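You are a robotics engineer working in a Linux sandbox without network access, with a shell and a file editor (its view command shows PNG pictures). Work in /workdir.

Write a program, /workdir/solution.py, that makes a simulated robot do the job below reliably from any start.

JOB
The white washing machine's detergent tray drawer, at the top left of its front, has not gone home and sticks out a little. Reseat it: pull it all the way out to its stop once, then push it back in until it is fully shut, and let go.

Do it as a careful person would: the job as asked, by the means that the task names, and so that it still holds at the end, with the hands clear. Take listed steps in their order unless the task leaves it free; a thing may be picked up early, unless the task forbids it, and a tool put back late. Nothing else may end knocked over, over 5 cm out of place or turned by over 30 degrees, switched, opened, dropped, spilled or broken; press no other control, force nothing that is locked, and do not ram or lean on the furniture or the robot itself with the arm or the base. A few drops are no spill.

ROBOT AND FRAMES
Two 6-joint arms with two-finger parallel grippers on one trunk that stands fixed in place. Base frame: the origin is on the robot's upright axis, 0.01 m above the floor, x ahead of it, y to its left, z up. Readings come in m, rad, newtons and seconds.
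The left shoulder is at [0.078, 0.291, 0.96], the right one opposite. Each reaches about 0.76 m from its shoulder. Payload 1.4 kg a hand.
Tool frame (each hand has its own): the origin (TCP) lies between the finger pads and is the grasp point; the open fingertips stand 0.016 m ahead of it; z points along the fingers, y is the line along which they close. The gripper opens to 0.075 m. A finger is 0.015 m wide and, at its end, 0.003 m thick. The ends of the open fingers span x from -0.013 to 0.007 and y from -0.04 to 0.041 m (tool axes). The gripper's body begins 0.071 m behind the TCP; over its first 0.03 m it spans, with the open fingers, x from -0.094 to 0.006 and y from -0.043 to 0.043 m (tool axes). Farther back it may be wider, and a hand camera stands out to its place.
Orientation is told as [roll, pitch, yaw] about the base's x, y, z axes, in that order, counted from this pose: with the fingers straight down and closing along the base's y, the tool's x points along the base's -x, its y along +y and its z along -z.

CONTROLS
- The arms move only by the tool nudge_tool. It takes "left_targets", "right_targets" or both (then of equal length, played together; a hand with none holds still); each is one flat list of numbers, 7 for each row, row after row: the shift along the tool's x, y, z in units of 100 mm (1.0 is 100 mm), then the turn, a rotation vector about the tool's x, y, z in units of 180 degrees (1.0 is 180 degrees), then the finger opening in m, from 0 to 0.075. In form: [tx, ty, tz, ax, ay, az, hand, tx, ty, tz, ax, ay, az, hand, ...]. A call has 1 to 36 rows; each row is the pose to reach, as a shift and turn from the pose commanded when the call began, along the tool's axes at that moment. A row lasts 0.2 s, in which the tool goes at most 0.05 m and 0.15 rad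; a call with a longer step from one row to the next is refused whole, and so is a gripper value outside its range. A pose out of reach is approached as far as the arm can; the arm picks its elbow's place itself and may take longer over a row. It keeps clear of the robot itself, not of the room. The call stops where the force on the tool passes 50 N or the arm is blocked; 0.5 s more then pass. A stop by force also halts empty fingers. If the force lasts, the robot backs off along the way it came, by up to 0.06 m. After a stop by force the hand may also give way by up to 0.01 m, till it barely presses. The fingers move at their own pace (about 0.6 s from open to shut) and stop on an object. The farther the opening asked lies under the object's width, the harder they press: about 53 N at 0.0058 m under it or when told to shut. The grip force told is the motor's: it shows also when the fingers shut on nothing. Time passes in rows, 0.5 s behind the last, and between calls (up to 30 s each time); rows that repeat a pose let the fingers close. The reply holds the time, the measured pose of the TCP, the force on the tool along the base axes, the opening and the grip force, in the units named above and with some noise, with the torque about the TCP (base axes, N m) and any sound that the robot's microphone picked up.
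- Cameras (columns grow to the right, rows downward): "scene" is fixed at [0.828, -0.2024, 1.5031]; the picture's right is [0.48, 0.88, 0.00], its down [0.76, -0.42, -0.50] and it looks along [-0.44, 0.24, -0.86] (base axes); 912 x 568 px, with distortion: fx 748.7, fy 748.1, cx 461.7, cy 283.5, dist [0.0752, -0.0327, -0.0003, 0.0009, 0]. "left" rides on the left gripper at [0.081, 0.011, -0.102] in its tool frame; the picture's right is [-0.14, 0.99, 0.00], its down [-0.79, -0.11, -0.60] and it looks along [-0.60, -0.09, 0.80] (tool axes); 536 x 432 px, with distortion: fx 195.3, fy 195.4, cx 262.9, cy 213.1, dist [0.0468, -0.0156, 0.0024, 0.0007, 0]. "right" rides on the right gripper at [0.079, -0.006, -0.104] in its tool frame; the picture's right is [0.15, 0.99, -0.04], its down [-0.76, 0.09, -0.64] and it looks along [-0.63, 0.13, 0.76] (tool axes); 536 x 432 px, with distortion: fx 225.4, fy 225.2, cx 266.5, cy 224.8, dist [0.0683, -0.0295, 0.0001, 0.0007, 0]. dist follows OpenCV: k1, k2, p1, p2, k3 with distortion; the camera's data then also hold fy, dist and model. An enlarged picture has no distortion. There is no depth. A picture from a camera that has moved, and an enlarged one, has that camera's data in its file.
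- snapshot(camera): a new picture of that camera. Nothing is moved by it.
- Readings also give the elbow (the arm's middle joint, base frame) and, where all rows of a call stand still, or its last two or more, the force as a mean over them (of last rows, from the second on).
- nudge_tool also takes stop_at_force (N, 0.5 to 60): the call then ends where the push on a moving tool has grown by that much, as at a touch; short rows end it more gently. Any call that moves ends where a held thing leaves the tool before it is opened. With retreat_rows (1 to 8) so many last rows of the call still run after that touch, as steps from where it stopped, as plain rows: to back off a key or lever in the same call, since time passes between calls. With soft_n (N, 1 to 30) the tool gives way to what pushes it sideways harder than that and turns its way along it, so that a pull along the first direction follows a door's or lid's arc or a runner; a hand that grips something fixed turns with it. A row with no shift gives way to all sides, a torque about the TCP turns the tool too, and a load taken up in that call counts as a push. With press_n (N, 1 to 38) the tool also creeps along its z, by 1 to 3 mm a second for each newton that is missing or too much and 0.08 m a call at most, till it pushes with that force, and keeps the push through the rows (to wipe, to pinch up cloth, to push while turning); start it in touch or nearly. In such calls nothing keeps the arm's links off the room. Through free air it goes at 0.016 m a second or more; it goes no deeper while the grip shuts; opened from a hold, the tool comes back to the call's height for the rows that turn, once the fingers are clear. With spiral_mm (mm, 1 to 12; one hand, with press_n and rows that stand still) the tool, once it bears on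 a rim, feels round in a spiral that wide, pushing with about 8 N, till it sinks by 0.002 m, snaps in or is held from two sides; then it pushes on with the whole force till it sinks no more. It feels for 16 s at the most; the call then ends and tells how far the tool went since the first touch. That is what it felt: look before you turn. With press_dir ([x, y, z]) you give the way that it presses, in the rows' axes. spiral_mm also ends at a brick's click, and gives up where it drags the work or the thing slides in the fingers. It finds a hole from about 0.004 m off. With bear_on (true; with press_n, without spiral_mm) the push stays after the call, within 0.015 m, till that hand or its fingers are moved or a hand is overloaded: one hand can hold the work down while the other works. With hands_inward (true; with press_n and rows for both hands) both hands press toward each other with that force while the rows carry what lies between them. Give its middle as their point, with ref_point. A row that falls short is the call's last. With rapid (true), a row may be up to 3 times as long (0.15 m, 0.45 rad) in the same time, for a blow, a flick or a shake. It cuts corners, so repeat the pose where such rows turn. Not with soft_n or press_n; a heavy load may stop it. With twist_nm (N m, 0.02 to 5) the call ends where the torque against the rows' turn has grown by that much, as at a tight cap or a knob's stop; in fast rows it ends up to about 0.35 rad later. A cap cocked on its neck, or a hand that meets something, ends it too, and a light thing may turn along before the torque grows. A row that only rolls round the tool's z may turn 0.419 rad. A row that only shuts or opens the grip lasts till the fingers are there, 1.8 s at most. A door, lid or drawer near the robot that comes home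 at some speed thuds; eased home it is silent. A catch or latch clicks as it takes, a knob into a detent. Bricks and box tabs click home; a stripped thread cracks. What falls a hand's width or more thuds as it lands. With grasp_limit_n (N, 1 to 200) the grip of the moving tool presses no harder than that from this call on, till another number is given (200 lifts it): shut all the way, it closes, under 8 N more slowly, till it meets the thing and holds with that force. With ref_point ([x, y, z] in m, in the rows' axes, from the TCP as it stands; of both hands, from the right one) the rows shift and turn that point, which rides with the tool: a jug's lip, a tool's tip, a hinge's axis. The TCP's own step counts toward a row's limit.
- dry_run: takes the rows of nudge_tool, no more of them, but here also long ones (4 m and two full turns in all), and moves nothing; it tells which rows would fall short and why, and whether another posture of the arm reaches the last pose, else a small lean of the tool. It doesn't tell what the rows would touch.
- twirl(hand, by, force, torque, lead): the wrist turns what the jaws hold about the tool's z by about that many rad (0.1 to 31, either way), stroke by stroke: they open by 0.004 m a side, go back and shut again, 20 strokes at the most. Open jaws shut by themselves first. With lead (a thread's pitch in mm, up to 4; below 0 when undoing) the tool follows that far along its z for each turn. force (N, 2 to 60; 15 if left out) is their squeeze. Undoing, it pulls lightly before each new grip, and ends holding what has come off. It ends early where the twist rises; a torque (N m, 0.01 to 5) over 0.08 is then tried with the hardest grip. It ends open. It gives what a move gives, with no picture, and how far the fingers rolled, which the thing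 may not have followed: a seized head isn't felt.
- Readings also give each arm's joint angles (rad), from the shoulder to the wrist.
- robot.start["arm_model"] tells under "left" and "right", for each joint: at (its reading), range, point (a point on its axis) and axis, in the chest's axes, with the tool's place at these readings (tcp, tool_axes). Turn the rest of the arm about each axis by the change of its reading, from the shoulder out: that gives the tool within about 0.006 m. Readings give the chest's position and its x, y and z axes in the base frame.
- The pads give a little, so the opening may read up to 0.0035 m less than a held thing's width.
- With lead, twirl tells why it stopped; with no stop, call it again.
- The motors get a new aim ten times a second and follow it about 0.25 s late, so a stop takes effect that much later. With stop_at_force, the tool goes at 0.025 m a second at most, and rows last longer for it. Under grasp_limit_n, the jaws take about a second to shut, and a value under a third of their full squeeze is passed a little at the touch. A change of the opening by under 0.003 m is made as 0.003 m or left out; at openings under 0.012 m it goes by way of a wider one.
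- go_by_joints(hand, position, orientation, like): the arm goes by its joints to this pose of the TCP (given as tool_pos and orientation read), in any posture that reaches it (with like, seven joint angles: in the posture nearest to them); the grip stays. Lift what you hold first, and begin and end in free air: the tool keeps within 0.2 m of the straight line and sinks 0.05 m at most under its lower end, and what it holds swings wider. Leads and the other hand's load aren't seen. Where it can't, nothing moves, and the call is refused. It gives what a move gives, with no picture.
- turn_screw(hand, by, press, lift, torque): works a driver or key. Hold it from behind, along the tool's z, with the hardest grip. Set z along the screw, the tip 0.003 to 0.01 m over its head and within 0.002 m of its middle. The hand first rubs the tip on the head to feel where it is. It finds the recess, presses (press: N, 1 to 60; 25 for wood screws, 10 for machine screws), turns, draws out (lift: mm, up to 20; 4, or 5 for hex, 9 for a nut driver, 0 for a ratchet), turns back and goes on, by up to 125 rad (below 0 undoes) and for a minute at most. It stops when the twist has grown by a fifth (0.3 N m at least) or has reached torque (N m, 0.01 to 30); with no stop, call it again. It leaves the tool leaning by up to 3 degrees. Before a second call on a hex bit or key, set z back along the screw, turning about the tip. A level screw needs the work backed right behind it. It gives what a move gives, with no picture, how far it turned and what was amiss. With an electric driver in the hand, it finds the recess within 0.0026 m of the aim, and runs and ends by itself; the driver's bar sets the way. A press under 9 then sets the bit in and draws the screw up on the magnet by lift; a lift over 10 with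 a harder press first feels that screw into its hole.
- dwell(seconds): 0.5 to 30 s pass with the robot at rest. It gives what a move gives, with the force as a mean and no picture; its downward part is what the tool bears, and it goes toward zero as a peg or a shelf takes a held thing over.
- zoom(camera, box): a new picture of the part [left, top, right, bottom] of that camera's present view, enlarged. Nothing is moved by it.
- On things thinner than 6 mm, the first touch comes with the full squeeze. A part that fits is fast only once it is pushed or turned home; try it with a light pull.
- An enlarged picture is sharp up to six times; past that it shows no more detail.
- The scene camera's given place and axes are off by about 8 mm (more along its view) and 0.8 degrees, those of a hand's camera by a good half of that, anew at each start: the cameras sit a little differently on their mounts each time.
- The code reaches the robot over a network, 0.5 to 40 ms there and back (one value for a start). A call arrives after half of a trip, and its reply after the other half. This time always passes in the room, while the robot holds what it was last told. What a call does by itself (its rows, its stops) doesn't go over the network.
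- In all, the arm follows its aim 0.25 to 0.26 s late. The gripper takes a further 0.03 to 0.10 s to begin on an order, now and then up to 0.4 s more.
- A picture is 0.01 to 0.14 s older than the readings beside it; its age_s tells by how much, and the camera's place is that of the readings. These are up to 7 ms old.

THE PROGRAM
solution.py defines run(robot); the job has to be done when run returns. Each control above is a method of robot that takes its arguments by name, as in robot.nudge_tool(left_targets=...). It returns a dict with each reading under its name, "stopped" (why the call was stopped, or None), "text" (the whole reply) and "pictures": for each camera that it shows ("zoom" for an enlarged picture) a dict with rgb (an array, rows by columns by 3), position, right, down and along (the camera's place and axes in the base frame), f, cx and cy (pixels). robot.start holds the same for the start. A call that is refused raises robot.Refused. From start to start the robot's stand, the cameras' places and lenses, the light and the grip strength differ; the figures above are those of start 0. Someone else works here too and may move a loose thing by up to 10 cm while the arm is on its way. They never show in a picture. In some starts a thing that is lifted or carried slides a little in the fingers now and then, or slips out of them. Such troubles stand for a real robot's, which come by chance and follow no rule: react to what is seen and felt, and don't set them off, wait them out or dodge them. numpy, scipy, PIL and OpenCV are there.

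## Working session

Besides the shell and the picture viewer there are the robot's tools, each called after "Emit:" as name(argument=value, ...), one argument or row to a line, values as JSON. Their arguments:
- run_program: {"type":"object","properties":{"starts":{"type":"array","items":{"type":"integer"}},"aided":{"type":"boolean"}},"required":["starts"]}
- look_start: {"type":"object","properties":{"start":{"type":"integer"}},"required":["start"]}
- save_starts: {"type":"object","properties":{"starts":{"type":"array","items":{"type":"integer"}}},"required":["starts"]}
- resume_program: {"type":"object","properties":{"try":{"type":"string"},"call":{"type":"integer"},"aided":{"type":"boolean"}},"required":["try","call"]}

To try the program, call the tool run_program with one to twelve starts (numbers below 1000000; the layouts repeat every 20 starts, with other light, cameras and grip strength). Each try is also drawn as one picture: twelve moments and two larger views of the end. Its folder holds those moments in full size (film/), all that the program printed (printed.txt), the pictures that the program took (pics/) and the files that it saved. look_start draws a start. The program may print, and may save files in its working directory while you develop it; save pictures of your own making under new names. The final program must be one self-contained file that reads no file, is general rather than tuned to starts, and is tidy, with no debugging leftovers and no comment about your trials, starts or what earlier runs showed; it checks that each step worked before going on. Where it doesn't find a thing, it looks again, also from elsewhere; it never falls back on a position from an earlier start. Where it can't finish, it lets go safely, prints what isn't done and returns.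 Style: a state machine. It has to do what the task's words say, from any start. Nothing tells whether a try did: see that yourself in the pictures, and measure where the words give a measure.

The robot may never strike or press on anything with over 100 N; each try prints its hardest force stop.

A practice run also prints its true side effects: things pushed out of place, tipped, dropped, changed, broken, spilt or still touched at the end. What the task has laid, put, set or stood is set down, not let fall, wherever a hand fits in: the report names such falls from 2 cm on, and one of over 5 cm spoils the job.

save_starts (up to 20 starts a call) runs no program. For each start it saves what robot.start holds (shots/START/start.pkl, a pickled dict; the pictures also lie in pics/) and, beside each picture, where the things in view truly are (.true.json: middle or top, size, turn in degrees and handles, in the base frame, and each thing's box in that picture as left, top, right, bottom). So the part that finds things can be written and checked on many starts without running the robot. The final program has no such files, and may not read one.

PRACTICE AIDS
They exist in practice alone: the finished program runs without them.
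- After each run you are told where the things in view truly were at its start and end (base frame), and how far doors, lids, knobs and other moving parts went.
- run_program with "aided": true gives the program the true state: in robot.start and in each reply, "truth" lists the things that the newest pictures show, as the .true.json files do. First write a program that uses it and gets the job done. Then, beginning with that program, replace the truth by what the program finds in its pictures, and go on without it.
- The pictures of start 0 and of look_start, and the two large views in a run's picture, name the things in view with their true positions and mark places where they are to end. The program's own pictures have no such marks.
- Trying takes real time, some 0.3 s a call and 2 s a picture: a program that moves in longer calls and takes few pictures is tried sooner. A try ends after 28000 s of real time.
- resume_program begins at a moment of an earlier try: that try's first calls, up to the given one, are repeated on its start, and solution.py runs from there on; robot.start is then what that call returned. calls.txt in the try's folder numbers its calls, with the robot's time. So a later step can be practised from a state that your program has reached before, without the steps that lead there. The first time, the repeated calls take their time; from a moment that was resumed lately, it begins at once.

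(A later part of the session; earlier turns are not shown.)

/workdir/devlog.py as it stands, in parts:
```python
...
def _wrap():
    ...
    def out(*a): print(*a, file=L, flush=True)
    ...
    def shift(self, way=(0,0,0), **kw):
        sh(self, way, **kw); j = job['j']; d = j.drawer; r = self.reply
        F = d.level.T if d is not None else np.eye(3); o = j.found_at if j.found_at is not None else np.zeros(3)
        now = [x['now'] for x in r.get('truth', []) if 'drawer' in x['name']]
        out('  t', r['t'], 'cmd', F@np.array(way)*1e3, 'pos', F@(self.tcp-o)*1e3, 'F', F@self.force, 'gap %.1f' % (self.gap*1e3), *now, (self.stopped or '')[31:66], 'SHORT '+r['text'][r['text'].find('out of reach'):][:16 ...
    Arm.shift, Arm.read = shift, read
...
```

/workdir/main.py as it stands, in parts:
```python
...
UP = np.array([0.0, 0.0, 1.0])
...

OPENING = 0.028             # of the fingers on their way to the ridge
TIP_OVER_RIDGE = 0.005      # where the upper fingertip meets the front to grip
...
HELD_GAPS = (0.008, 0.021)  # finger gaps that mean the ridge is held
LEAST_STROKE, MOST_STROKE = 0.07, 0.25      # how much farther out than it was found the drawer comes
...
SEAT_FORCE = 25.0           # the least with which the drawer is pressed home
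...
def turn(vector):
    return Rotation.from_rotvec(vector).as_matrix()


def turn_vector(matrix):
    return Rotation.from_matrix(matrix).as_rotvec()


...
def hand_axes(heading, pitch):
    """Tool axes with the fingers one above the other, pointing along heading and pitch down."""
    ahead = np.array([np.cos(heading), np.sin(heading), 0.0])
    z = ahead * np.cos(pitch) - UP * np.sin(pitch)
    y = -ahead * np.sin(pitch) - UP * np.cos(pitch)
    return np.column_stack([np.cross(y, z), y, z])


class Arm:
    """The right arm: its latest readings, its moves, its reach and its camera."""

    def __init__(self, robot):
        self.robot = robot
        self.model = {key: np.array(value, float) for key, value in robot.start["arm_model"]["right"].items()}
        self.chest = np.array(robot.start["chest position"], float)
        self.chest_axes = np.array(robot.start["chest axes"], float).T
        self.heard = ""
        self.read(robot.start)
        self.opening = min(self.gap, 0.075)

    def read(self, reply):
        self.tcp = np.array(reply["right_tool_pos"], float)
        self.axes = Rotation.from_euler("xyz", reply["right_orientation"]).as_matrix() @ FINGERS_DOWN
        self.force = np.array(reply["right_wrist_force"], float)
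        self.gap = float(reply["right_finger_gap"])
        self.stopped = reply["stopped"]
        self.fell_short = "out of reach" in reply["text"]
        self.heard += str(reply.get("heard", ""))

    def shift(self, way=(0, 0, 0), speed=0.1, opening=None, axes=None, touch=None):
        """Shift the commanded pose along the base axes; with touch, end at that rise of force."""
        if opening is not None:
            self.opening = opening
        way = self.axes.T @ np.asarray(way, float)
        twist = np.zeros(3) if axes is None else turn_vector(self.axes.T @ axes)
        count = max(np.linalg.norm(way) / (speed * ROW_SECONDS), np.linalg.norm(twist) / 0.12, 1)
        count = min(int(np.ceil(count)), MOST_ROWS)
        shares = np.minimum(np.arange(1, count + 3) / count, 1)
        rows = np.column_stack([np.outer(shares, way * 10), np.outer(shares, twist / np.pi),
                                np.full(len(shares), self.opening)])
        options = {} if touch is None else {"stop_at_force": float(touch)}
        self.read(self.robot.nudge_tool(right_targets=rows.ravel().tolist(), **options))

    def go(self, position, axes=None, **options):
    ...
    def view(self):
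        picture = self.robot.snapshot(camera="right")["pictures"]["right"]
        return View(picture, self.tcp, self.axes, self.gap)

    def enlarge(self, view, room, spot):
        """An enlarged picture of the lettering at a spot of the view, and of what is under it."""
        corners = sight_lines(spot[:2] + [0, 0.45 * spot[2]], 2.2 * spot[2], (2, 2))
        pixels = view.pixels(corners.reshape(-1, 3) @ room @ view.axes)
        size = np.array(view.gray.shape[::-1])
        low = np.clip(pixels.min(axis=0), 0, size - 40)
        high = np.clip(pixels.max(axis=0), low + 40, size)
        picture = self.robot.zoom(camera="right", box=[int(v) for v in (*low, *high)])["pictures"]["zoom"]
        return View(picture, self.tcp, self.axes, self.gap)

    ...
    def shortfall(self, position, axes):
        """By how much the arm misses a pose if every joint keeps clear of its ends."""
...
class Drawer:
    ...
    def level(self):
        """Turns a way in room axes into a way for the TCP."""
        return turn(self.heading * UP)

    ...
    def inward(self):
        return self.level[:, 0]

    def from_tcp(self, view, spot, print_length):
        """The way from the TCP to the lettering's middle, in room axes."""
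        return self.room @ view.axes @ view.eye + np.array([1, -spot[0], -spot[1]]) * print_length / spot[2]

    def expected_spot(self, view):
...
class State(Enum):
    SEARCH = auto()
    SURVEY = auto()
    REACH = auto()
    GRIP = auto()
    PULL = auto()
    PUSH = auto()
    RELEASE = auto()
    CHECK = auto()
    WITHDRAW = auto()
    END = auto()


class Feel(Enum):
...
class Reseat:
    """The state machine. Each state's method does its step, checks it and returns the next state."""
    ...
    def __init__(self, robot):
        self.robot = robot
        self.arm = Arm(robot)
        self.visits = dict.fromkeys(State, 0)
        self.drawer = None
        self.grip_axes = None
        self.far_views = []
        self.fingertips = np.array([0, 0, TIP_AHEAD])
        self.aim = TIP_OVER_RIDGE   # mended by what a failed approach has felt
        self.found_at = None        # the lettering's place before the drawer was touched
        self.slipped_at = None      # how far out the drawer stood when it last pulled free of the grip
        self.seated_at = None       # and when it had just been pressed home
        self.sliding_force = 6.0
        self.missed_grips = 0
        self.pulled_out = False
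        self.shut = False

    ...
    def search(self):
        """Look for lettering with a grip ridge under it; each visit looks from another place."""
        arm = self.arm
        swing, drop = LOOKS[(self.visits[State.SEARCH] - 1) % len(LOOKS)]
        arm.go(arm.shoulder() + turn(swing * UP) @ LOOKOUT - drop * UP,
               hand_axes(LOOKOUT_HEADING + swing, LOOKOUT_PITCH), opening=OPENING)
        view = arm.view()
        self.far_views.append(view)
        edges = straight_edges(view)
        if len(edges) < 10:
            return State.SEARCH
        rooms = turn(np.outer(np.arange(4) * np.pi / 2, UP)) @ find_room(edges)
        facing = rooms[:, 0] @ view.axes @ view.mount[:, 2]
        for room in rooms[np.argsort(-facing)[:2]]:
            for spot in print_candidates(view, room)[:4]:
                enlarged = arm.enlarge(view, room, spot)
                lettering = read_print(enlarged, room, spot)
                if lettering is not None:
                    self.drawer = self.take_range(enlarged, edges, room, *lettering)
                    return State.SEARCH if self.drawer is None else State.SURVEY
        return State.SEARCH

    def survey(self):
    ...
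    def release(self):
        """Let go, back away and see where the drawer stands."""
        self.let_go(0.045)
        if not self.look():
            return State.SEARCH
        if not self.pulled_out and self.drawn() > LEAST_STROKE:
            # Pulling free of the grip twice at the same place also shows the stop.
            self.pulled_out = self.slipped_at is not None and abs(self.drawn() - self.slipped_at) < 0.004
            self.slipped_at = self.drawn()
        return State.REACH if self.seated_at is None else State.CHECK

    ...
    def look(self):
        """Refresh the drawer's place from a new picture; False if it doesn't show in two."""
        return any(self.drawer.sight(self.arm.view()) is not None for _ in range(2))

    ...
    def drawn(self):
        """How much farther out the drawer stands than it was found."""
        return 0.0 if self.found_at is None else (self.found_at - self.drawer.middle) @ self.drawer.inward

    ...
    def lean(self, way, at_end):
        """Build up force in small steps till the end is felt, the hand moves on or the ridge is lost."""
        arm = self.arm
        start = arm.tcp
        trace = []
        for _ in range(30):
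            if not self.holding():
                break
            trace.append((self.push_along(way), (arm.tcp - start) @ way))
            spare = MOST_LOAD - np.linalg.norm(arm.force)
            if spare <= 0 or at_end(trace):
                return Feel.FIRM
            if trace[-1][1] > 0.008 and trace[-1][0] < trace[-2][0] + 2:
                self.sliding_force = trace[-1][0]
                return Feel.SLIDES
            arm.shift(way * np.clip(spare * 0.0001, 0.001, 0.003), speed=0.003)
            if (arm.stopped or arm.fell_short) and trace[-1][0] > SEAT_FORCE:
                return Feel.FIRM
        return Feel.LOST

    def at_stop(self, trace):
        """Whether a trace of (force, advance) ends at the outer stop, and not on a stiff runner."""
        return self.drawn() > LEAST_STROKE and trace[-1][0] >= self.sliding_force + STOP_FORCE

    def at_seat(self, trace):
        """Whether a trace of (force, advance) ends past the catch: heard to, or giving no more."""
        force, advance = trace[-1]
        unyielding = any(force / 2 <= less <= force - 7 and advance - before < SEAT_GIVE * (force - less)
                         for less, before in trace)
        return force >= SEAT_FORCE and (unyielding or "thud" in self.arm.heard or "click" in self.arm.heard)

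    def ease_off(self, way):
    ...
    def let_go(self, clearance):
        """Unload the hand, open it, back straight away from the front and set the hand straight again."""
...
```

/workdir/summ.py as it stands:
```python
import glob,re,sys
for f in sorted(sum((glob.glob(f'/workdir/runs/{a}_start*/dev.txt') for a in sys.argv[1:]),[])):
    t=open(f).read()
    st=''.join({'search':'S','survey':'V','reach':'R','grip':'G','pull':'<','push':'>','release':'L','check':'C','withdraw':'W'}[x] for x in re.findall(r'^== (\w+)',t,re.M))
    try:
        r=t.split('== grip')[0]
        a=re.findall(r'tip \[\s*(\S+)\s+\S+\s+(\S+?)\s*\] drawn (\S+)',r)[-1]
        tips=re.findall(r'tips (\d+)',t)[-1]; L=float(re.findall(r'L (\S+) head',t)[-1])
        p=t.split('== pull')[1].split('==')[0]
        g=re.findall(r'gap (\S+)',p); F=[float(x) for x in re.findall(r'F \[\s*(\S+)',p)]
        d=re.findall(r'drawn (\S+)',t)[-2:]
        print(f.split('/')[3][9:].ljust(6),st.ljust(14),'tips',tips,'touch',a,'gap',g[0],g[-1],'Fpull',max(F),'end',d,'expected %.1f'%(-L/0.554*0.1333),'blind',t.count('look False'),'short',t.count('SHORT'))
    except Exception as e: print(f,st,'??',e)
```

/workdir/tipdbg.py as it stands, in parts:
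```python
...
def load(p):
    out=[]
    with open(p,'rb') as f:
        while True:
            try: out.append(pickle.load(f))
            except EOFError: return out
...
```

Emit:
run_program(
  starts=[91442,456710,12343,98761,650031,567815],
  aided=true,
)

```text
start 91442: the program ran to its end; ended at 254 s after 190 calls; force stops 0; side effects: none; picture: runs/023_start91442/film.png
truly, at the start (base frame, m): detergent drawer middle [0.57, 0.067, 0.823], slid to 0.0212 (shut 0.0, open 0.159); steel mixing bowl middle [0.58, 0.26, 0.994], turned -106.0 degrees; washing machine programme dial middle [0.71, -0.147, 0.829], turned to 0.0 degrees (shut 0.0, open 300.0); dish brush middle [0.568, 0.51, 0.959], turned -123.0 degrees; right sink cupboard door middle [0.341, 0.364, 0.501], turned to 0.0 degrees (shut 0.0, open 88.0)
truly, at the end (base frame, m): detergent drawer middle [0.586, 0.081, 0.823], slid to 0.0 (shut 0.0, open 0.159); steel mixing bowl middle [0.58, 0.26, 0.994], turned -106.0 degrees; washing machine programme dial middle [0.71, -0.147, 0.829], turned to 0.0 degrees (shut 0.0, open 300.0); dish brush middle [0.568, 0.51, 0.959], turned -123.0 degrees; right sink cupboard door middle [0.341, 0.364, 0.501], turned to 0.0 degrees (shut 0.0, open 88.0)
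truly, parts that move: detergent drawer slides from 0 (shut) to 159 (open) mm: 21.2 at the start, -0 to 158.9 on the way, 0 at the end; washing machine programme dial turns from 0 (shut) to 300 (open) degrees: 0 at the start, 0 to 0 on the way, 0 at the end; right sink cupboard door turns from 0 (shut) to 88 (open) degrees: 0 at the start, 0 to 0 on the way, 0 at the end; washing machine power key slides from 0 (shut) to 3 (open) mm: -0 at the start, -0 to -0 on the way, -0 at the end
INJECT fingertip error -0.008
The drawer met its stop after 0.144 m.
The drawer is home, 0.021 m deeper than it was found.
Done: the drawer was pulled out to its stop and is shut.

start 456710: the program ran to its end; ended at 176 s after 128 calls; force stops 0; side effects: none; picture: runs/023_start456710/film.png
truly, at the start (base frame, m): detergent drawer middle [0.674, 0.032, 0.832], slid to 0.0214 (shut 0.0, open 0.161); dish brush middle [0.634, 0.503, 0.97], turned -118.0 degrees
truly, at the end (base frame, m): detergent drawer middle [0.688, 0.048, 0.832], slid to 0.0 (shut 0.0, open 0.161); washing machine programme dial middle [0.841, -0.165, 0.838], turned to 0.0 degrees (shut 0.0, open 300.0); dish brush middle [0.634, 0.503, 0.97], turned -118.0 degrees; sponge middle [0.951, -0.077, 0.966]; steel mixing bowl middle [0.709, 0.25, 1.005], turned -105.0 degrees
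truly, parts that move: detergent drawer slides from 0 (shut) to 161 (open) mm: 21.4 at the start, -0 to 160.5 on the way, 0 at the end; washing machine programme dial turns from 0 (shut) to 300 (open) degrees: 0 at the start, 0 to 0 on the way, 0 at the end; washing machine power key slides from 0 (shut) to 3 (open) mm: -0 at the start, -0 to -0 on the way, -0 at the end
INJECT fingertip error -0.008
The drawer met its stop after 0.145 m.
The drawer is home, 0.021 m deeper than it was found.
Done: the drawer was pulled out to its stop and is shut.

start 12343: the program ran to its end; ended at 144 s after 92 calls; force stops 1, the hardest at 50 N; side effects: none; picture: runs/023_start12343/film.png
truly, at the start (base frame, m): detergent drawer middle [0.714, -0.006, 0.727], slid to 0.0188 (shut 0.0, open 0.141); dish brush middle [0.645, 0.335, 0.848], turned -148.0 degrees
truly, at the end (base frame, m): detergent drawer middle [0.726, 0.008, 0.727], slid to 0.0 (shut 0.0, open 0.141); washing machine programme dial middle [0.86, -0.18, 0.732], turned to -0.0 degrees (shut 0.0, open 300.0); dish brush middle [0.645, 0.335, 0.848], turned -148.0 degrees; sponge middle [0.964, -0.078, 0.845]; steel mixing bowl middle [0.759, 0.228, 0.879], turned -102.0 degrees
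truly, parts that move: detergent drawer slides from 0 (shut) to 141 (open) mm: 18.8 at the start, -0 to 141.3 on the way, 0 at the end; washing machine programme dial turns from 0 (shut) to 300 (open) degrees: -0 at the start, -0 to -0 on the way, -0 at the end; right sink cupboard door turns from 0 (shut) to 88 (open) degrees: 0 at the start, 0 to 0 on the way, 0 at the end
INJECT fingertip error 0.011
The drawer met its stop after 0.127 m.
The drawer is home, 0.019 m deeper than it was found.
Done: the drawer was pulled out to its stop and is shut.

start 98761: the program ran to its end; ended at 210 s after 170 calls; force stops 0; side effects: none; picture: runs/023_start98761/film.png
truly, at the start (base frame, m): detergent drawer middle [0.714, -0.064, 0.733], slid to 0.019 (shut 0.0, open 0.143); dish brush middle [0.704, 0.347, 0.855], turned -124.0 degrees
truly, at the end (base frame, m): detergent drawer middle [0.728, -0.051, 0.733], slid to 0.0 (shut 0.0, open 0.143); washing machine programme dial middle [0.848, -0.25, 0.738], turned to -0.0 degrees (shut 0.0, open 300.0); steel mixing bowl middle [0.787, 0.121, 0.886], turned -128.0 degrees; sponge middle [0.969, -0.214, 0.851]; washing machine power key middle [0.957, -0.35, 0.713], slid to -0.0 (shut 0.0, open 0.003); dish brush middle [0.704, 0.347, 0.855], turned -124.0 degrees
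truly, parts that move: detergent drawer slides from 0 (shut) to 143 (open) mm: 19 at the start, -0 to 142.6 on the way, 0 at the end; washing machine programme dial turns from 0 (shut) to 300 (open) degrees: -0 at the start, -0 to -0 on the way, -0 at the end; washing machine power key slides from 0 (shut) to 3 (open) mm: -0 at the start, -0 to -0 on the way, -0 at the end; washing machine start key slides from 0 (shut) to 3 (open) mm: -0 at the start, -0 to -0 on the way, -0 at the end; right sink cupboard door turns from 0 (shut) to 88 (open) degrees: 0 at the start, 0 to 0 on the way, 0 at the end
INJECT fingertip error -0.0121
The drawer met its stop after 0.129 m.
The drawer is home, 0.019 m deeper than it was found.
Done: the drawer was pulled out to its stop and is shut.

start 650031: the program ran to its end; ended at 153 s after 99 calls; force stops 0; side effects: none; picture: runs/023_start650031/film.png
truly, at the start (base frame, m): detergent drawer middle [0.733, -0.08, 0.8], slid to 0.0207 (shut 0.0, open 0.155)
truly, at the end (base frame, m): detergent drawer middle [0.749, -0.067, 0.8], slid to 0.0 (shut 0.0, open 0.155); washing machine programme dial middle [0.859, -0.296, 0.805], turned to 0.0 degrees (shut 0.0, open 300.0); steel mixing bowl middle [0.804, 0.115, 0.967], turned -131.0 degrees; sponge middle [0.996, -0.239, 0.929]
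truly, parts that move: detergent drawer slides from 0 (shut) to 155 (open) mm: 20.7 at the start, -0 to 155.3 on the way, 0 at the end; washing machine programme dial turns from 0 (shut) to 300 (open) degrees: 0 at the start, 0 to 0 on the way, 0 at the end
INJECT fingertip error 0.0088
The drawer met its stop after 0.138 m.
The drawer is home, 0.020 m deeper than it was found.
Done: the drawer was pulled out to its stop and is shut.

start 567815: the program ran to its end; ended at 143 s after 88 calls; force stops 0; side effects: none; picture: runs/023_start567815/film.png
truly, at the start (base frame, m): detergent drawer middle [0.684, -0.036, 0.741], slid to 0.0193 (shut 0.0, open 0.145); dish brush middle [0.639, 0.36, 0.864], turned -140.0 degrees; kitchen tap spout middle [0.652, 0.638, 1.151], turned to 0.0 degrees (shut 0.0, open 60.0); kitchen tap lever middle [0.742, 0.629, 0.917], turned to -0.0 degrees (shut 0.0, open 40.0); sugar jar middle [0.803, 0.416, 0.894], turned -56.0 degrees; sink plug middle [0.507, 0.875, 0.863], turned -134.0 degrees
truly, at the end (base frame, m): detergent drawer middle [0.698, -0.023, 0.741], slid to 0.0 (shut 0.0, open 0.145); dish brush middle [0.639, 0.36, 0.864], turned -140.0 degrees; kitchen tap spout middle [0.652, 0.638, 1.151], turned to 0.0 degrees (shut 0.0, open 60.0); kitchen tap lever middle [0.742, 0.629, 0.917], turned to -0.0 degrees (shut 0.0, open 40.0); steel mixing bowl middle [0.728, 0.184, 0.897], turned -136.0 degrees; sugar jar middle [0.803, 0.416, 0.894], turned -56.0 degrees; sink plug middle [0.507, 0.875, 0.863], turned -134.0 degrees; sponge middle [0.966, -0.111, 0.861]
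truly, parts that move: detergent drawer slides from 0 (shut) to 145 (open) mm: 19.3 at the start, -0 to 144.5 on the way, 0 at the end; kitchen tap spout turns from 0 (shut) to 60 (open) degrees: 0 at the start, 0 to 0 on the way, 0 at the end; kitchen tap lever turns from 0 (shut) to 40 (open) degrees: -0 at the start, -0 to -0 on the way, -0 at the end; right sink cupboard door turns from 0 (shut) to 88 (open) degrees: 0 at the start, 0 to 0 on the way, 0 at the end
INJECT fingertip error 0.011
The drawer met its stop after 0.133 m.
The drawer is home, 0.018 m deeper than it was found.
Done: the drawer was pulled out to its stop and is shut.
```

```bash
cd /workdir && cp main.py solution.py; python3 summ.py 023; for s in 91442 12343; do echo "#### $s"; grep -B4 -E "^== (grip|release)" runs/023_start$s/dev.txt | cut -c1-130 | head -52; done
```

```text
12343  SVRLRG<>LCW    tips 1 touch ('4.3', '1.3', '-2.0') gap 12.6 12.2 Fpull 14.3 end ['-20.0', '-18.7'] expected -19.0 blind 0 short 0
456710 SVRLRLRLRG<>LCW tips 1 touch ('-1.1', '-5.4', '-10.4') gap 14.4 14.4 Fpull 15.9 end ['-22.4', '-21.1'] expected -21.4 blind 0 short 0
567815 SVRG<>LCW      tips 1 touch ('5.5', '2.4', '-3.2') gap 13.0 12.7 Fpull 14.0 end ['-19.1', '-17.9'] expected -19.5 blind 0 short 0
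650031 SVRLRG<>LCW    tips 1 touch ('1.', '0.4', '-3.4') gap 13.9 13.9 Fpull 17.2 end ['-21.2', '-20.2'] expected -20.5 blind 0 short 0
91442  SSVRLRGLRGLRG<LRG<>LCW tips 1 touch ('7.9', '-2.', '-7.4') gap 15.5 15.6 Fpull 5.8 end ['-21.0', '-21.4'] expected -21.1 blind 0 short 21
98761  SVRLRLRLRLRLRG<>LCW tips 1 touch ('-0.9', '-9.', '-15.4') gap 12.8 12.8 Fpull 15.6 end ['-19.7', '-18.8'] expected -19.2 blind 0 short 0
#### 91442
  t 24.1 cmd [ 4.9 -0.   0. ] pos [-39.2   3.3 -61.8] F [-4.8  0.1  4. ] gap 28.2 0.0208   
     look True tip [9.1 0.4 0.4] drawn -0.3
  t 25.3 cmd [3.6 0.  0.3] pos [-35.6   3.2 -61.7] F [-7.1 -0.3  4.2] gap 28.2 0.0174   
     look True tip [9.1 0.6 0.3] drawn -3.8
== release
--
  t 37.3 cmd [3.3 0.  0.7] pos [-33.1   1.1 -60.1] F [-5.1  1.1  3.5] gap 28.2 0.0159   
     look True tip [ 8.1  1.8 -2.1] drawn -5.1
  t 38.5 cmd [ 3.2 -0.   0.7] pos [-30.7   1.1 -60.1] F [-4.8  0.4  4. ] gap 28.2 0.0136   
     look True tip [ 7.9  1.8 -2. ] drawn -7.4
== grip
  t 39.7 cmd [ 2. -0.  0.] pos [-26.9   0.7 -56.8] F [-5.6  1.3  2.9] gap 20.2 0.0112   
  t 41.0 cmd [ 1. -0.  0.] pos [-20.1   0.4 -47.7] F [-5.2  0.1  3.9] gap 0.0 0.0084   
== release
--
  t 55.6 cmd [ 4.7 -0.  -0.6] pos [-25.4   4.5 -60.8] F [-5.2  0.1  2.5] gap 28.0 0.008   
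     look True tip [ 8.2 -1.  -1.3] drawn -12.9
  t 56.8 cmd [ 3.3  0.  -0.2] pos [-22.9   4.8 -60.8] F [-6.8  0.4  5. ] gap 28.0 0.0055   
     look True tip [ 8.5 -1.2 -1.4] drawn -15.6
== grip
  t 58.0 cmd [3. 0. 0.] pos [-19.4   4.4 -58.6] F [-6.9  0.2  4.6] gap 20.0 0.0033   
  t 59.3 cmd [ 1. -0.  0.] pos [-16.7   4.6 -60.7] F [-3.  -0.1  1.7] gap 0.0 0.0033   
== release
--
  t 76.3 cmd [ 2. -0. -3.] pos [ -7.3   0.9 -60.9] F [-7.7  0.5  6.7] gap 28.1 0.0022   
     look True tip [-3.9  2.3 -2.8] drawn -18.6
  t 77.4 cmd [ 2.  -0.  -2.7] pos [ -6.4   0.9 -60.9] F [-8.2  0.5  6.9] gap 28.1 0.0011   
     look True tip [-3.7  2.  -3. ] drawn -19.6
== grip
--
right joints allow a turn 
  t 168.0 cmd [-3. -0.  0.] pos [-162.7    0.1  -55.3] F [ 0.1  0.6 -5.7] gap 15.6 0.1588   
  t 169.5 cmd [-3. -0.  0.] pos [-162.7    0.1  -55.3] F [-0.7  1.  -4.8] gap 15.6 0.1588  SHORT out of reach, approached as far a
right joints allow a turn 
== release
--
     look True tip [-2.9  2.9 -2.8] drawn 138.1
== reach
  t 175.1 cmd [ 2.  -0.  -2.6] pos [-164.5    0.7  -58.9] F [-2.1 -0.1  1.2] gap 27.6 0.1585   
     look True tip [-3.6  2.5 -3.5] drawn 138.0
== grip
--
  t 244.2 cmd [-1.  0.  0.] pos [ -3.   -0.5 -53.5] F [-5.8  0.9  2.3] gap 15.6 -0.0   
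  t 245.3 cmd [-1.  0.  0.] pos [ -3.   -0.5 -53.5] F [-5.4  0.8  2.7] gap 15.6 -0.0   
  t 246.4 cmd [-1.  0.  0.] pos [ -3.1  -0.5 -53.4] F [-2.   0.8  1.4] gap 15.6 -0.0   
     look True tip [-3.4  2.6 -2.9] drawn -21.0
== release
#### 12343
  t 24.2 cmd [ 8.  -1.   2.4] pos [-38.2   6.4 -40.4] F [-1.3  0.1 -0.3] gap 27.4 0.0188   
     look True tip [20.3  0.9 -2.3] drawn 0.3
  t 25.5 cmd [ 8.   0.9 -1.6] pos [-26.6   5.1 -30.7] F [-4.   1.5  3.8] gap 27.4 0.0185   
     look True tip [  9.1   1.9 -13. ] drawn -0.2
== release
--
  t 37.8 cmd [ 3.   0.  -0.2] pos [-22.1   6.4 -45.6] F [-3.7  1.6  3.1] gap 27.4 0.0185   
     look True tip [ 4.8 -0.   1.5] drawn -0.6
  t 39.0 cmd [3. 0. 1.] pos [-20.3   6.3 -45.6] F [-6.3  2.4  4.8] gap 27.4 0.0174   
     look True tip [ 4.3 -0.2  1.3] drawn -2.0
== grip
--
  t 134.1 cmd [ 1. -0.  0.] pos [ -1.6   5.4 -52.1] F [-29.8  14.8  15. ] gap 12.2 -0.0   
  t 135.5 cmd [1. 0. 0.] pos [ -1.4   5.2 -52.4] F [-31.5  15.7  15.4] gap 12.2 -0.0   
  t 136.5 cmd [1. 0. 0.] pos [ -2.5   5.5 -51.1] F [-3.6  1.2  1.4] gap 12.2 0.0 the force on the tool passed its li  
     look True tip [ 5.7  0.3 15.1] drawn -20.0
== release
```

```bash
cd /workdir && grep -m2 "att" runs/023_start91442/dev.txt; awk '/^== pull/{f=1} /^== push/{f=0} f' runs/023_start91442/dev.txt | grep -v "^right" | cut -c1-260 | awk 'NR<18 || NR>36'; for s in 91442 33302 77122 508882; do grep "att \[" runs/022_start$s/dev.txt | sed 's/.*att//' ; done; python3 - <<'E'
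import pickle,numpy as np
s=pickle.load(open('/workdir/shots/0/start.pkl','rb'))
for k,v in s['arm_model']['right'].items(): print(k,np.round(v,3).tolist())
E
```

```text
  L 87.8 head 41.5 mid [530.3  35.3 851.7] ridge [  0.    0.8 -59.8] tips 1 [ 0.  0. 16.] att None
  L 87.8 head 43.3 mid [525.4  40.5 854.7] ridge [  0.    2.5 -59.3] tips 1 [ 1.5 -6.2 23.8] att [ -0.3 -26.4]
== pull
  t 81.7 cmd [-2.2  0.   0. ] pos [ -2.8   0.3 -56.1] F [-15.6   1.1   8.6] gap 15.5 -0.0   
  t 83.6 cmd [-2.4 -0.   0. ] pos [ -2.9  -0.  -56. ] F [-10.5   2.    6.6] gap 15.5 -0.0   
  t 85.5 cmd [-2.9  0.   0. ] pos [ -3.1   0.1 -55.8] F [-4.6  0.1  4.8] gap 15.5 -0.0   
  t 87.4 cmd [-3. -0.  0.] pos [ -3.2  -0.  -55.6] F [1.2 0.4 2.2] gap 15.5 0.0   
  t 89.3 cmd [-3. -0.  0.] pos [ -3.4  -0.4 -55.5] F [ 5.8 -0.1  0.2] gap 15.5 0.0001   
  t 91.2 cmd [-3. -0.  0.] pos [ -7.2   0.2 -55.7] F [ 3.6  0.9 -0.5] gap 15.4 0.004   
  t 93.3 cmd [-3. -0.  0.] pos [ -9.9  -0.2 -55.6] F [ 5.  -0.6 -0.5] gap 15.4 0.0065   
  t 95.5 cmd [-3. -0.  0.] pos [-13.8  -0.6 -55.5] F [ 4.5  0.1 -0.7] gap 15.4 0.01   
  t 101.4 cmd [-40.  -0.   0.] pos [-53.8  -0.2 -55.7] F [ 3.6  0.3 -3.2] gap 15.3 0.0498   
  t 107.3 cmd [-40.  -0.   0.] pos [-93.6  -0.3 -56. ] F [ 3.9  0.5 -3.9] gap 15.3 0.0897   
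  t 113.4 cmd [-40.  -0.   0.] pos [-135.8   -0.2  -56.1] F [ 2.8  1.4 -4.9] gap 15.4 0.1319   
  t 118.2 cmd [-40.  -0.   0.] pos [-162.7    0.1  -55.3] F [-0.2  0.6 -7. ] gap 15.6 0.1589  the force on the tool changed by a  
  t 120.1 cmd [-3. -0.  0.] pos [-162.7    0.1  -55.3] F [-0.4  0.5 -6. ] gap 15.6 0.1589   
  t 121.4 cmd [-3. -0.  0.] pos [-162.7    0.1  -55.3] F [ 0.4 -0.1 -6.4] gap 15.6 0.1589  SHORT out of reach, approached as far as the arm can: row 4 (row 4: joint 4 at its end (1 is at the shoulder); short by 0.003 m and 0.0 rad)
  t 123.3 cmd [-3. -0.  0.] pos [-162.7    0.1  -55.3] F [ 0.2  0.8 -6. ] gap 15.6 0.1589   
  t 125.1 cmd [-3. -0.  0.] pos [-162.7    0.1  -55.3] F [ 0.4 -0.1 -5.9] gap 15.6 0.1589  SHORT out of reach, approached as far as the arm can: row 6 (row 6: joint 4 at its end (1 is at the shoulder); short by 0.003 m and 0.0 rad)
  t 159.0 cmd [-3. -0.  0.] pos [-162.7    0.1  -55.3] F [-1.4  0.5 -5.9] gap 15.6 0.1589  SHORT out of reach, approached as far as the arm can: row 5 (row 5: joint 4 at its end (1 is at the shoulder); short by 0.003 m and 0.0 rad)
  t 160.5 cmd [-3. -0.  0.] pos [-162.7    0.1  -55.3] F [ 0.4  0.  -5.5] gap 15.6 0.1589  SHORT out of reach, approached as far as the arm can: row 5 (row 5: joint 4 at its end (1 is at the shoulder); short by 0.003 m and 0.0 rad)
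  t 162.4 cmd [-3. -0.  0.] pos [-162.7    0.1  -55.3] F [-1.5 -0.6 -5.2] gap 15.6 0.1589   
  t 164.2 cmd [-3. -0.  0.] pos [-162.7    0.1  -55.3] F [-0.1  0.8 -4.3] gap 15.6 0.1588  SHORT out of reach, approached as far as the arm can: row 6 (row 6: joint 4 at its end (1 is at the shoulder); short by 0.003 m and 0.0 rad)
  t 166.1 cmd [-3. -0.  0.] pos [-162.7    0.1  -55.3] F [-1.1  0.5 -5.5] gap 15.6 0.1588  SHORT out of reach, approached as far as the arm can: row 7 (row 7: joint 4 at its end (1 is at the shoulder); short by 0.003 m and 0.0 rad)
  t 168.0 cmd [-3. -0.  0.] pos [-162.7    0.1  -55.3] F [ 0.1  0.6 -5.7] gap 15.6 0.1588   
  t 169.5 cmd [-3. -0.  0.] pos [-162.7    0.1  -55.3] F [-0.7  1.  -4.8] gap 15.6 0.1588  SHORT out of reach, approached as far as the arm can: row 5 (row 5: joint 4 at its end (1 is at the shoulder); short by 0.004 m and 0.0 rad)
== release
  t 170.8 cmd [0. 0. 0.] pos [-164.5    0.3  -57.6] F [-0.1  0.3 -5. ] gap 21.6 0.1587   
  t 172.1 cmd [-4.  0.  0.] pos [-164.7    0.3  -58.1] F [-0.1  1.3 -5.4] gap 27.6 0.1586  SHORT out of reach, approached as far as the arm can: row 1 (row 1: joint 4 at its end (1 is at the shoulder); short by 0.004 m and 0.0 rad)
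  t 172.8 cmd [-50.3   0.    0. ] pos [-164.7    0.3  -58.1] F [-0.7 -0.2 -4.6] gap 27.6 0.1586  SHORT out of reach, approached as far as the arm can: row 1 (row 1: joint 4 at its end (1 is at the shoulder); short by 0.007 m and 0.0 rad)
  t 173.9 cmd [0. 0. 0.] pos [-165.4    0.4  -59.3] F [-0.6 -0.2 -3. ] gap 27.6 0.1586   
     look True tip [-2.9  2.9 -2.8] drawn 138.1
== reach
  t 175.1 cmd [ 2.  -0.  -2.6] pos [-164.5    0.7  -58.9] F [-2.1 -0.1  1.2] gap 27.6 0.1585   
     look True tip [-3.6  2.5 -3.5] drawn 138.0
== grip
  t 176.3 cmd [ 4. -0.  0.] pos [-160.7    0.4  -55.8] F [-3.8  0.5  1.3] gap 19.6 0.1565   
  t 177.6 cmd [ 1. -0.  0.] pos [-159.8    0.6  -54.9] F [-4.  2.  0.] gap 15.7 0.1558   
== pull
  t 179.5 cmd [-3. -0.  0.] pos [-160.    -0.5  -55.1] F [-1.5  0.3 -0.4] gap 15.7 0.1558   
  t 181.4 cmd [-3. -0.  0.] pos [-160.2   -0.5  -55.1] F [1.  0.  0.3] gap 15.7 0.1558   
  t 183.3 cmd [-3. -0.  0.] pos [-162.2   -0.5  -55.1] F [ 4.  -0.6 -0.2] gap 15.6 0.1578   
  t 185.2 cmd [-3. -0.  0.] pos [-163.6   -0.5  -54.8] F [ 5.4  0.1 -0.4] gap 15.6 0.1589   
  t 187.2 cmd [-3. -0.  0.] pos [-165.5   -0.3  -56.1] F [ 7.3 -0.8 -0.4] gap 15.6 0.1589   
  t 189.1 cmd [-3. -0.  0.] pos [-165.8   -0.4  -56.1] F [11.  -0.1  0.6] gap 15.7 0.1589   
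  t 191.0 cmd [-3. -0.  0.] pos [-166.    -0.4  -56.1] F [14.8 -0.6 -0.2] gap 15.7 0.1589   
 [ -0.2 -29.3]
 [ -0.1 -29.3]
 [ -0.4 -26.6]
 [ -0.1 -29.3]
at [0.335, 0.317, 0.0, 1.611, 1.225, 1.566, 0.335]
range [[-2.583, 3.019], [-1.536, 2.059], [0.0, 0.0], [0.035, 3.054], [-1.536, 1.536], [0.035, 3.107], [-2.059, 2.059]]
point [[0.06, -0.3, -0.041], [0.079, -0.293, 0.0], [0.079, -0.293, 0.0], [0.157, -0.266, 0.251], [0.393, -0.184, 0.221], [0.43, -0.171, 0.147], [0.392, -0.184, 0.112]]
axis [[0.0, 0.0, 1.0], [-0.329, 0.944, 0.0], [0.0, 0.0, 0.0], [-0.329, 0.944, 0.0], [-0.329, 0.944, 0.0], [-0.944, -0.329, 0.012], [-0.014, 0.0, -1.0]]Traceback (most recent call last):
  File "<stdin>", line 3, in <module>
    return _wrapfunc(a, 'round', decimals=decimals, out=out)
    return _wrapit(obj, method, *args, **kwds)
    result = getattr(arr, method)(*args, **kwds)
numpy._core._exceptions._UFuncOutputCastingError: Cannot cast ufunc 'multiply' output from dtype('float64') to dtype('bool') with casting rule 'same_kind'
```

```bash
cd /workdir && grep -o "SHORT.*" runs/020_start91442/dev.txt | sed 's/row [0-9]*//g; s/[0-9]\.[0-9]*//g' | sort | uniq -c; echo; grep -c SHORT runs/01[1-7]*/dev.txt runs/022*/dev.txt | grep -v ":0"; python3 - <<'E'
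import pickle,numpy as np,glob
for i in range(20):
    try: s=pickle.load(open(f'/workdir/shots/{i}/start.pkl','rb'))
    except Exception: continue
    print(i,s['left_tool_pos'],s['right_tool_pos'])
E
grep -h "att \[" runs/01[347]*/dev.txt runs/022*/dev.txt | sed 's/ridge.*att/att/' | sort -k7 -n | awk 'NR%2' | cut -c1-100
```

```text
    264 SHORT out of reach, approached as far as the arm can:  (: the arm would meet the other arm; short by  m and  rad)

runs/012_start107/dev.txt:9
runs/012_start112/dev.txt:1
runs/015_start142/dev.txt:5
runs/015_start154/dev.txt:2
runs/015_start156/dev.txt:1
runs/016_start140/dev.txt:1
runs/016_start147/dev.txt:1
runs/016_start162/dev.txt:4
runs/016_start163/dev.txt:1
runs/016_start171/dev.txt:1
0 [0.3716, 0.134, 0.9291] [0.3459, -0.1844, 0.9415]
1 [0.3311, 0.0541, 0.8716] [0.4071, -0.2833, 0.8451]
2 [0.3624, 0.1551, 0.9322] [0.362, -0.1581, 0.8997]
3 [0.3323, 0.043, 0.8568] [0.3308, -0.2133, 0.8562]
4 [0.3856, 0.0854, 0.8458] [0.4402, -0.33, 0.8644]
5 [0.379, 0.1135, 0.8877] [0.3329, -0.2113, 0.8728]
6 [0.2731, 0.4459, 0.9958] [0.2859, -0.1729, 1.0077]
7 [0.3864, 0.0857, 0.8683] [0.3387, -0.2025, 0.8891]
8 [0.3229, 0.08, 0.9322] [0.3489, -0.2775, 0.9713]
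9 [0.2699, 0.0427, 0.9451] [0.3147, -0.2366, 0.9486]
10 [0.2833, 0.4337, 0.9968] [0.3328, -0.2094, 0.9599]
11 [0.2663, 0.0538, 0.9691] [0.3811, -0.3429, 0.9213]
12 [0.2717, 0.0111, 0.9286] [0.4009, -0.3087, 0.8413]
13 [0.2864, 0.4265, 0.9811] [0.3403, -0.2686, 0.9581]
14 [0.2786, 0.4404, 1.0121] [0.3295, -0.2169, 0.949]
15 [0.3213, 0.0834, 0.932] [0.3603, -0.2924, 0.9498]
16 [0.3331, 0.0449, 0.8983] [0.3616, -0.2896, 0.8549]
17 [0.359, 0.4802, 0.9485] [0.3776, -0.2134, 0.9442]
18 [0.3502, 0.4936, 0.9519] [0.3321, -0.214, 0.9235]
19 [0.3189, 0.1009, 0.927] [0.3716, -0.2439, 0.8468]
  L 79.4 head 46.8 mid [681.6 -89.3 751.1] att [  0.4 -15.3]
  L 78.6 head 41.6 mid [642.5 -88.6 760.5] att [ -0.  -23.2]
  L 78.8 head 46.7 mid [683.4 -81.4 747.3] att [  0.4 -15.6]
  L 80.8 head 47.9 mid [644.3 -56.5 778.2] att [ -0.2 -20.8]
  L 88.7 head 48.6 mid [679.6 -52.2 850.1] att [  0.4 -15.3]
  L 80.6 head 47.4 mid [674.4 -46.7 759.1] att [ -1.4 -13.2]
  L 80.7 head 47.5 mid [667.1 -39.  750.7] att [ -1.  -16.6]
  L 78.7 head 51.4 mid [688.6 -37.1 739.2] att [ -1.4 -13.5]
  L 79.2 head 51.4 mid [694.9 -34.5 735.1] att [ -1.4 -13.4]
  L 85.9 head 46.8 mid [631.1 -32.9 850.6] att [ -0.  -18.6]
  L 86.5 head 46.7 mid [638.1 -32.6 850.7] att [  0.6 -18.5]
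  L 79.5 head 51.1 mid [713.6 -30.1 763.2] att [ -7.4 -14.9]
  L 79.4 head 50.9 mid [720.  -24.6 760.9] att [ -7.4 -17.8]
  L 90.0 head 48.7 mid [689.6 -20.  841.5] att [ -0.5 -14.7]
  L 89.7 head 48.7 mid [683.7 -13.3 841.8] att [ -0.5 -14.1]
  L 79.4 head 52.5 mid [685.6 -10.8 751.2] att [ -0.8 -13.7]
  L 85.8 head 46.9 mid [623.5  -8.2 811.4] att [  0.4 -18.4]
  L 87.5 head 42.9 mid [524.4  34.6 859.4] att [ -0.4 -26.6]
  L 87.5 head 43.2 mid [524.1  36.7 858.4] att [ -0.1 -29.3]
  L 87.7 head 43.1 mid [523.8  38.7 856.9] att [ -0.2 -29.5]
  L 87.8 head 43.3 mid [525.8  40.1 854.3] att [ -0.2 -29.3]
  L 85.7 head 40.1 mid [ 696.6 -102.   821.4] att [  0.4 -14.9]
```

```bash
cd /workdir && for f in runs/01[1-7]*/dev.txt; do grep -o "cmd.*SHORT.*" $f | sed 's/F \[.*can://; s/row [0-9]*//g; s/; short.*//' | cut -c1-150 | head -2 | sed "s|^|${f:5:12} |"; done; sed -n '/^    def choose_attitude/,/^    def drawn/p' main.py
```

```text
012_start107 cmd [ 3. -0.  0.] pos [ -6.3 -10.5 -54.2]   (: the arm is stretched
012_start107 cmd [ 3. -0.  0.] pos [ -4.6 -10.  -54.5]   (: the arm is stretched
012_start112 cmd [-92.7   0.   40. ] pos [-102.6   -1.3  -70.1]   (: joint 4 at its end (1 is at the shoulder)
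015_start142 cmd [102.4 110.  -79.7] pos [-331.5 -104.7   32.5]   (: joint 3 at its end (1 is at the shoulder)
015_start142 cmd [-12.6 -22.1 -38.5] pos [-331.4 -107.    27.4]   (: joint 3 at its end (1 is at the shoulder)
015_start154 cmd [ -8.1 -84.1 -71.4] pos [-247.9    2.3  -36.2]   (: joint 4 at its end (1 is at the shoulder)
015_start154 cmd [ 32.7 -12.3 -24.9] pos [-225.7   -8.8  -50.4]   (: joint 4 at its end (1 is at the shoulder)
015_start156 cmd [ 91.1 113.2 -81.1] pos [-310.2   74.9  102.4]   (: joint 3 at its end (1 is at the shoulder)
016_start140 cmd [111.   99.5 -76.6] pos [-412.2   72.8   42.7]   (: joint 3 at its end (1 is at the shoulder)
016_start147 cmd [116.2  95.9 -79.2] pos [-423.2  126.5  131.7]   (: joint 3 at its end (1 is at the shoulder)
016_start162 cmd [101.6 109.4 -76.9] pos [-325.5 -110.7   25.6]   (: joint 3 at its end (1 is at the shoulder)
016_start162 cmd [-17.5 -25.1 -36.2] pos [-328.1 -113.9   17.5]   (: joint 3 at its end (1 is at the shoulder)
016_start163 cmd [115.3  93.5 -77.4] pos [-388.9  109.9  145.3]   (: joint 3 at its end (1 is at the shoulder)
016_start171 cmd [ 94.5 113.2 -75.8] pos [-356.7  100.9   63.9]   (: joint 3 at its end (1 is at the shoulder)
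    def choose_attitude(self, nearest, farthest):
        """Take the flattest, squarest grip with which the arm can follow the ridge that far."""
        drawer = self.drawer
        ridge = drawer.middle + drawer.level @ drawer.ridge + (self.drawn() - TIP_AHEAD) * drawer.inward
        choices = [(heading, pitch) for heading in (0, -8, 8, -16) for pitch in range(14, 33, 3)]
        least = np.inf
        for heading, pitch in sorted(choices, key=lambda choice: choice[1] + 0.6 * abs(choice[0])):
            axes = drawer.room.T @ hand_axes(np.radians(heading), np.radians(pitch))
            short = max(self.arm.shortfall(ridge + depth * drawer.inward, axes) for depth in (nearest, farthest))
            if short < least - 0.001:
                least, self.grip_axes = short, axes
            if short < 0.001:
                return

    def drawn(self):
```

```bash
cd /workdir && python3 - <<'E'
s=open('main.py').read()
def rep(a,b):
    global s
    assert s.count(a)==1,(s.count(a),a)
    s=s.replace(a,b)
rep('''    """The right arm: its latest readings, its moves, its reach and its camera."""

    def __init__(self, robot):
        self.robot = robot
        self.model = {key: np.array(value, float) for key, value in robot.start["arm_model"]["right"].items()}
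''','''    """One arm: its latest readings, its moves, its reach and its camera."""

    def __init__(self, robot, side):
        self.robot, self.side = robot, side
        self.model = {key: np.array(value, float) for key, value in robot.start["arm_model"][side].items()}
''')
for k in ('tool_pos','orientation','wrist_force','finger_gap'):
    rep('reply["right_%s"]'%k,'reply[f"{self.side}_%s"]'%k)
rep('''        options = {} if touch is None else {"stop_at_force": float(touch)}
        self.read(self.robot.nudge_tool(right_targets=rows.ravel().tolist(), **options))
''','''        order = {f"{self.side}_targets": rows.ravel().tolist()}
        if touch is not None:
            order["stop_at_force"] = float(touch)
        self.read(self.robot.nudge_tool(**order))
''')
rep('''self.robot.snapshot(camera="right")["pictures"]["right"]''','''self.robot.snapshot(camera=self.side)["pictures"][self.side]''')
rep('''self.robot.zoom(camera="right",''','''self.robot.zoom(camera=self.side,''')
rep('''        self.arm = Arm(robot)
''','''        self.arm, self.idle_arm = Arm(robot, "right"), Arm(robot, "left")
''')
rep('''    SEARCH = auto()
''','''    SEARCH = auto()
    MAKE_ROOM = auto()
''')
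rep('''State.SEARCH if self.drawer is None else State.SURVEY
        return State.SEARCH
''','''State.SEARCH if self.drawer is None else State.MAKE_ROOM
        return State.SEARCH

    def make_room(self):
        """If the left hand hangs near the drawer's path, take it aside and away from the furniture."""
        idle, drawer = self.idle_arm, self.drawer
        lacking = HANDS_APART - (idle.tcp - drawer.middle) @ drawer.leftward
        if lacking > 0.01:
            idle.shift(lacking * (drawer.leftward - 0.3 * drawer.inward), touch=20)
            if idle.stopped:
                idle.shift(-0.02 * drawer.leftward)
        return State.SURVEY
''')
rep('''        return self.level[:, 0]
''','''        return self.level[:, 0]

    @property
    def leftward(self):
        return self.level[:, 1]
''')
rep('''OPENING = 0.028  ''','''HANDS_APART = 0.27          # along the front, so that the arms don't meet
OPENING = 0.028  ''')
rep('''            if (arm.stopped or arm.fell_short) and trace[-1][0] > SEAT_FORCE:
                return Feel.FIRM
        return Feel.LOST
''','''            if (arm.stopped or arm.fell_short) and trace[-1][0] > SEAT_FORCE:
                return Feel.FIRM
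            if arm.fell_short and not self.gain_reach(way):
                break
        return Feel.LOST

    def gain_reach(self, way):
        """Turn the hand a little on the ridge so that the arm can go on; False if it has turned enough."""
        arm, left = self.arm, self.drawer.leftward
        if np.linalg.norm(turn_vector(arm.axes @ self.grip_axes.T)) > 0.2:
            return False
        choices = turn(0.035 * np.array([left, -left, UP, -UP])) @ arm.axes
        arm.shift(axes=min(choices, key=lambda axes: arm.shortfall(arm.tcp + 0.03 * way, axes)))
        return True
''')
rep('''        self.let_go(0.045)
        if not self.look():
            return State.SEARCH
        if not self.pulled_out and self.drawn() > LEAST_STROKE:''','''        slipped = self.arm.gap < HELD_GAPS[0]
        self.let_go(0.045)
        if not self.look():
            return State.SEARCH
        if slipped and not self.pulled_out and self.drawn() > LEAST_STROKE:''')
open('main.py','w').write(s)
d=open('devlog.py').read()
d=d.replace("out('  t', r['t'],","out('  t' if self.side == 'right' else '  LEFT t', r['t'],")
open('devlog.py','w').write(d)
d=open('summ.py').read().replace("'search':'S',","'search':'S','make_room':'m',")
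open('summ.py','w').write(d)
E
cat > faults3.py <<'E'


# ---- development: a grip that is too flat ----
def _flat(self, nearest, farthest):
    self.grip_axes = self.drawer.room.T @ hand_axes(0, np.radians(20 if self.drawer.middle[0] < 0.6 else 12))
Reseat.choose_attitude = _flat
E
cat main.py faults3.py devlog.py > solution.py
```

```text
(no output)
```

Emit:
run_program(
  starts=[91442,77122,316,107],
  aided=true,
)

```text
start 91442: the program ran to its end; ended at 142 s after 85 calls; force stops 0; side effects: none; picture: runs/024_start91442/film.png
truly, at the start (base frame, m): detergent drawer middle [0.57, 0.067, 0.823], slid to 0.0212 (shut 0.0, open 0.159); steel mixing bowl middle [0.58, 0.26, 0.994], turned -106.0 degrees; washing machine programme dial middle [0.71, -0.147, 0.829], turned to 0.0 degrees (shut 0.0, open 300.0); dish brush middle [0.568, 0.51, 0.959], turned -123.0 degrees; right sink cupboard door middle [0.341, 0.364, 0.501], turned to 0.0 degrees (shut 0.0, open 88.0)
truly, at the end (base frame, m): detergent drawer middle [0.586, 0.081, 0.823], slid to 0.0001 (shut 0.0, open 0.159); washing machine programme dial middle [0.71, -0.147, 0.829], turned to 0.0 degrees (shut 0.0, open 300.0); steel mixing bowl middle [0.58, 0.26, 0.994], turned -106.0 degrees; dish brush middle [0.568, 0.51, 0.959], turned -123.0 degrees; right sink cupboard door middle [0.341, 0.364, 0.501], turned to 0.0 degrees (shut 0.0, open 88.0)
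truly, parts that move: detergent drawer slides from 0 (shut) to 159 (open) mm: 21.2 at the start, 0 to 158.9 on the way, 0.1 at the end; washing machine programme dial turns from 0 (shut) to 300 (open) degrees: 0 at the start, 0 to 0 on the way, 0 at the end; right sink cupboard door turns from 0 (shut) to 88 (open) degrees: 0 at the start, 0 to 0 on the way, 0 at the end; washing machine power key slides from 0 (shut) to 3 (open) mm: -0 at the start, -0 to -0 on the way, -0 at the end
The drawer met its stop after 0.143 m.
The drawer is home, 0.020 m deeper than it was found.
Done: the drawer was pulled out to its stop and is shut.

start 77122: the program ran to its end; ended at 146 s after 91 calls; force stops 0; side effects: none; picture: runs/024_start77122/film.png
truly, at the start (base frame, m): detergent drawer middle [0.57, 0.067, 0.823], slid to 0.0212 (shut 0.0, open 0.159); dish brush middle [0.568, 0.51, 0.959], turned -123.0 degrees; steel mixing bowl middle [0.58, 0.26, 0.994], turned -106.0 degrees
truly, at the end (base frame, m): detergent drawer middle [0.586, 0.081, 0.823], slid to 0.0 (shut 0.0, open 0.159); dish brush middle [0.568, 0.51, 0.959], turned -123.0 degrees; washing machine programme dial middle [0.71, -0.147, 0.829], turned to 0.0 degrees (shut 0.0, open 300.0); steel mixing bowl middle [0.58, 0.26, 0.994], turned -106.0 degrees
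truly, parts that move: detergent drawer slides from 0 (shut) to 159 (open) mm: 21.2 at the start, -0 to 158.9 on the way, 0 at the end; washing machine programme dial turns from 0 (shut) to 300 (open) degrees: 0 at the start, 0 to 0 on the way, 0 at the end
The drawer met its stop after 0.143 m.
The drawer is home, 0.021 m deeper than it was found.
Done: the drawer was pulled out to its stop and is shut.

start 316: the program ran to its end; ended at 188 s after 136 calls; force stops 0; side effects: none; picture: runs/024_start316/film.png
truly, at the start (base frame, m): detergent drawer middle [0.694, -0.096, 0.739], slid to 0.0191 (shut 0.0, open 0.144); washing machine programme dial middle [0.805, -0.299, 0.744], turned to -0.0 degrees (shut 0.0, open 300.0); dish brush middle [0.748, 0.292, 0.862], turned -113.0 degrees
truly, at the end (base frame, m): detergent drawer middle [0.709, -0.084, 0.739], slid to 0.0002 (shut 0.0, open 0.144); washing machine programme dial middle [0.805, -0.299, 0.744], turned to -0.0 degrees (shut 0.0, open 300.0); steel mixing bowl middle [0.8, 0.064, 0.893], turned 163.0 degrees; sponge middle [0.919, -0.229, 0.858]; washing machine power key middle [0.901, -0.412, 0.719], slid to -0.0 (shut 0.0, open 0.003); right sink cupboard door middle [0.508, 0.188, 0.448], turned to 0.0 degrees (shut 0.0, open 88.0); dish brush middle [0.748, 0.292, 0.862], turned -113.0 degrees
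truly, parts that move: detergent drawer slides from 0 (shut) to 144 (open) mm: 19.1 at the start, 0 to 143.6 on the way, 0.2 at the end; washing machine programme dial turns from 0 (shut) to 300 (open) degrees: -0 at the start, -0 to -0 on the way, -0 at the end; washing machine power key slides from 0 (shut) to 3 (open) mm: -0 at the start, -0 to -0 on the way, -0 at the end; right sink cupboard door turns from 0 (shut) to 88 (open) degrees: 0 at the start, 0 to 0 on the way, 0 at the end
The drawer met its stop after 0.129 m.
The drawer is home, 0.019 m deeper than it was found.
Done: the drawer was pulled out to its stop and is shut.

start 107: the program ran to its end; ended at 129 s after 76 calls; force stops 0; side effects: none; picture: runs/024_start107/film.png
truly, at the start (base frame, m): detergent drawer middle [0.752, -0.003, 0.735], slid to 0.0191 (shut 0.0, open 0.143); dish brush middle [0.698, 0.345, 0.857], turned -152.0 degrees
truly, at the end (base frame, m): detergent drawer middle [0.765, 0.012, 0.735], slid to 0.0 (shut 0.0, open 0.143); steel mixing bowl middle [0.792, 0.174, 0.889], turned -94.0 degrees; dish brush middle [0.698, 0.345, 0.857], turned -152.0 degrees
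truly, parts that move: detergent drawer slides from 0 (shut) to 143 (open) mm: 19.1 at the start, -0 to 142.9 on the way, 0 at the end; washing machine programme dial turns from 0 (shut) to 300 (open) degrees: -0 at the start, -0 to -0 on the way, -0 at the end; right sink cupboard door turns from 0 (shut) to 88 (open) degrees: 0 at the start, 0 to 0 on the way, 0 at the end
The drawer met its stop after 0.130 m.
The drawer is home, 0.018 m deeper than it was found.
Done: the drawer was pulled out to its stop and is shut.
```

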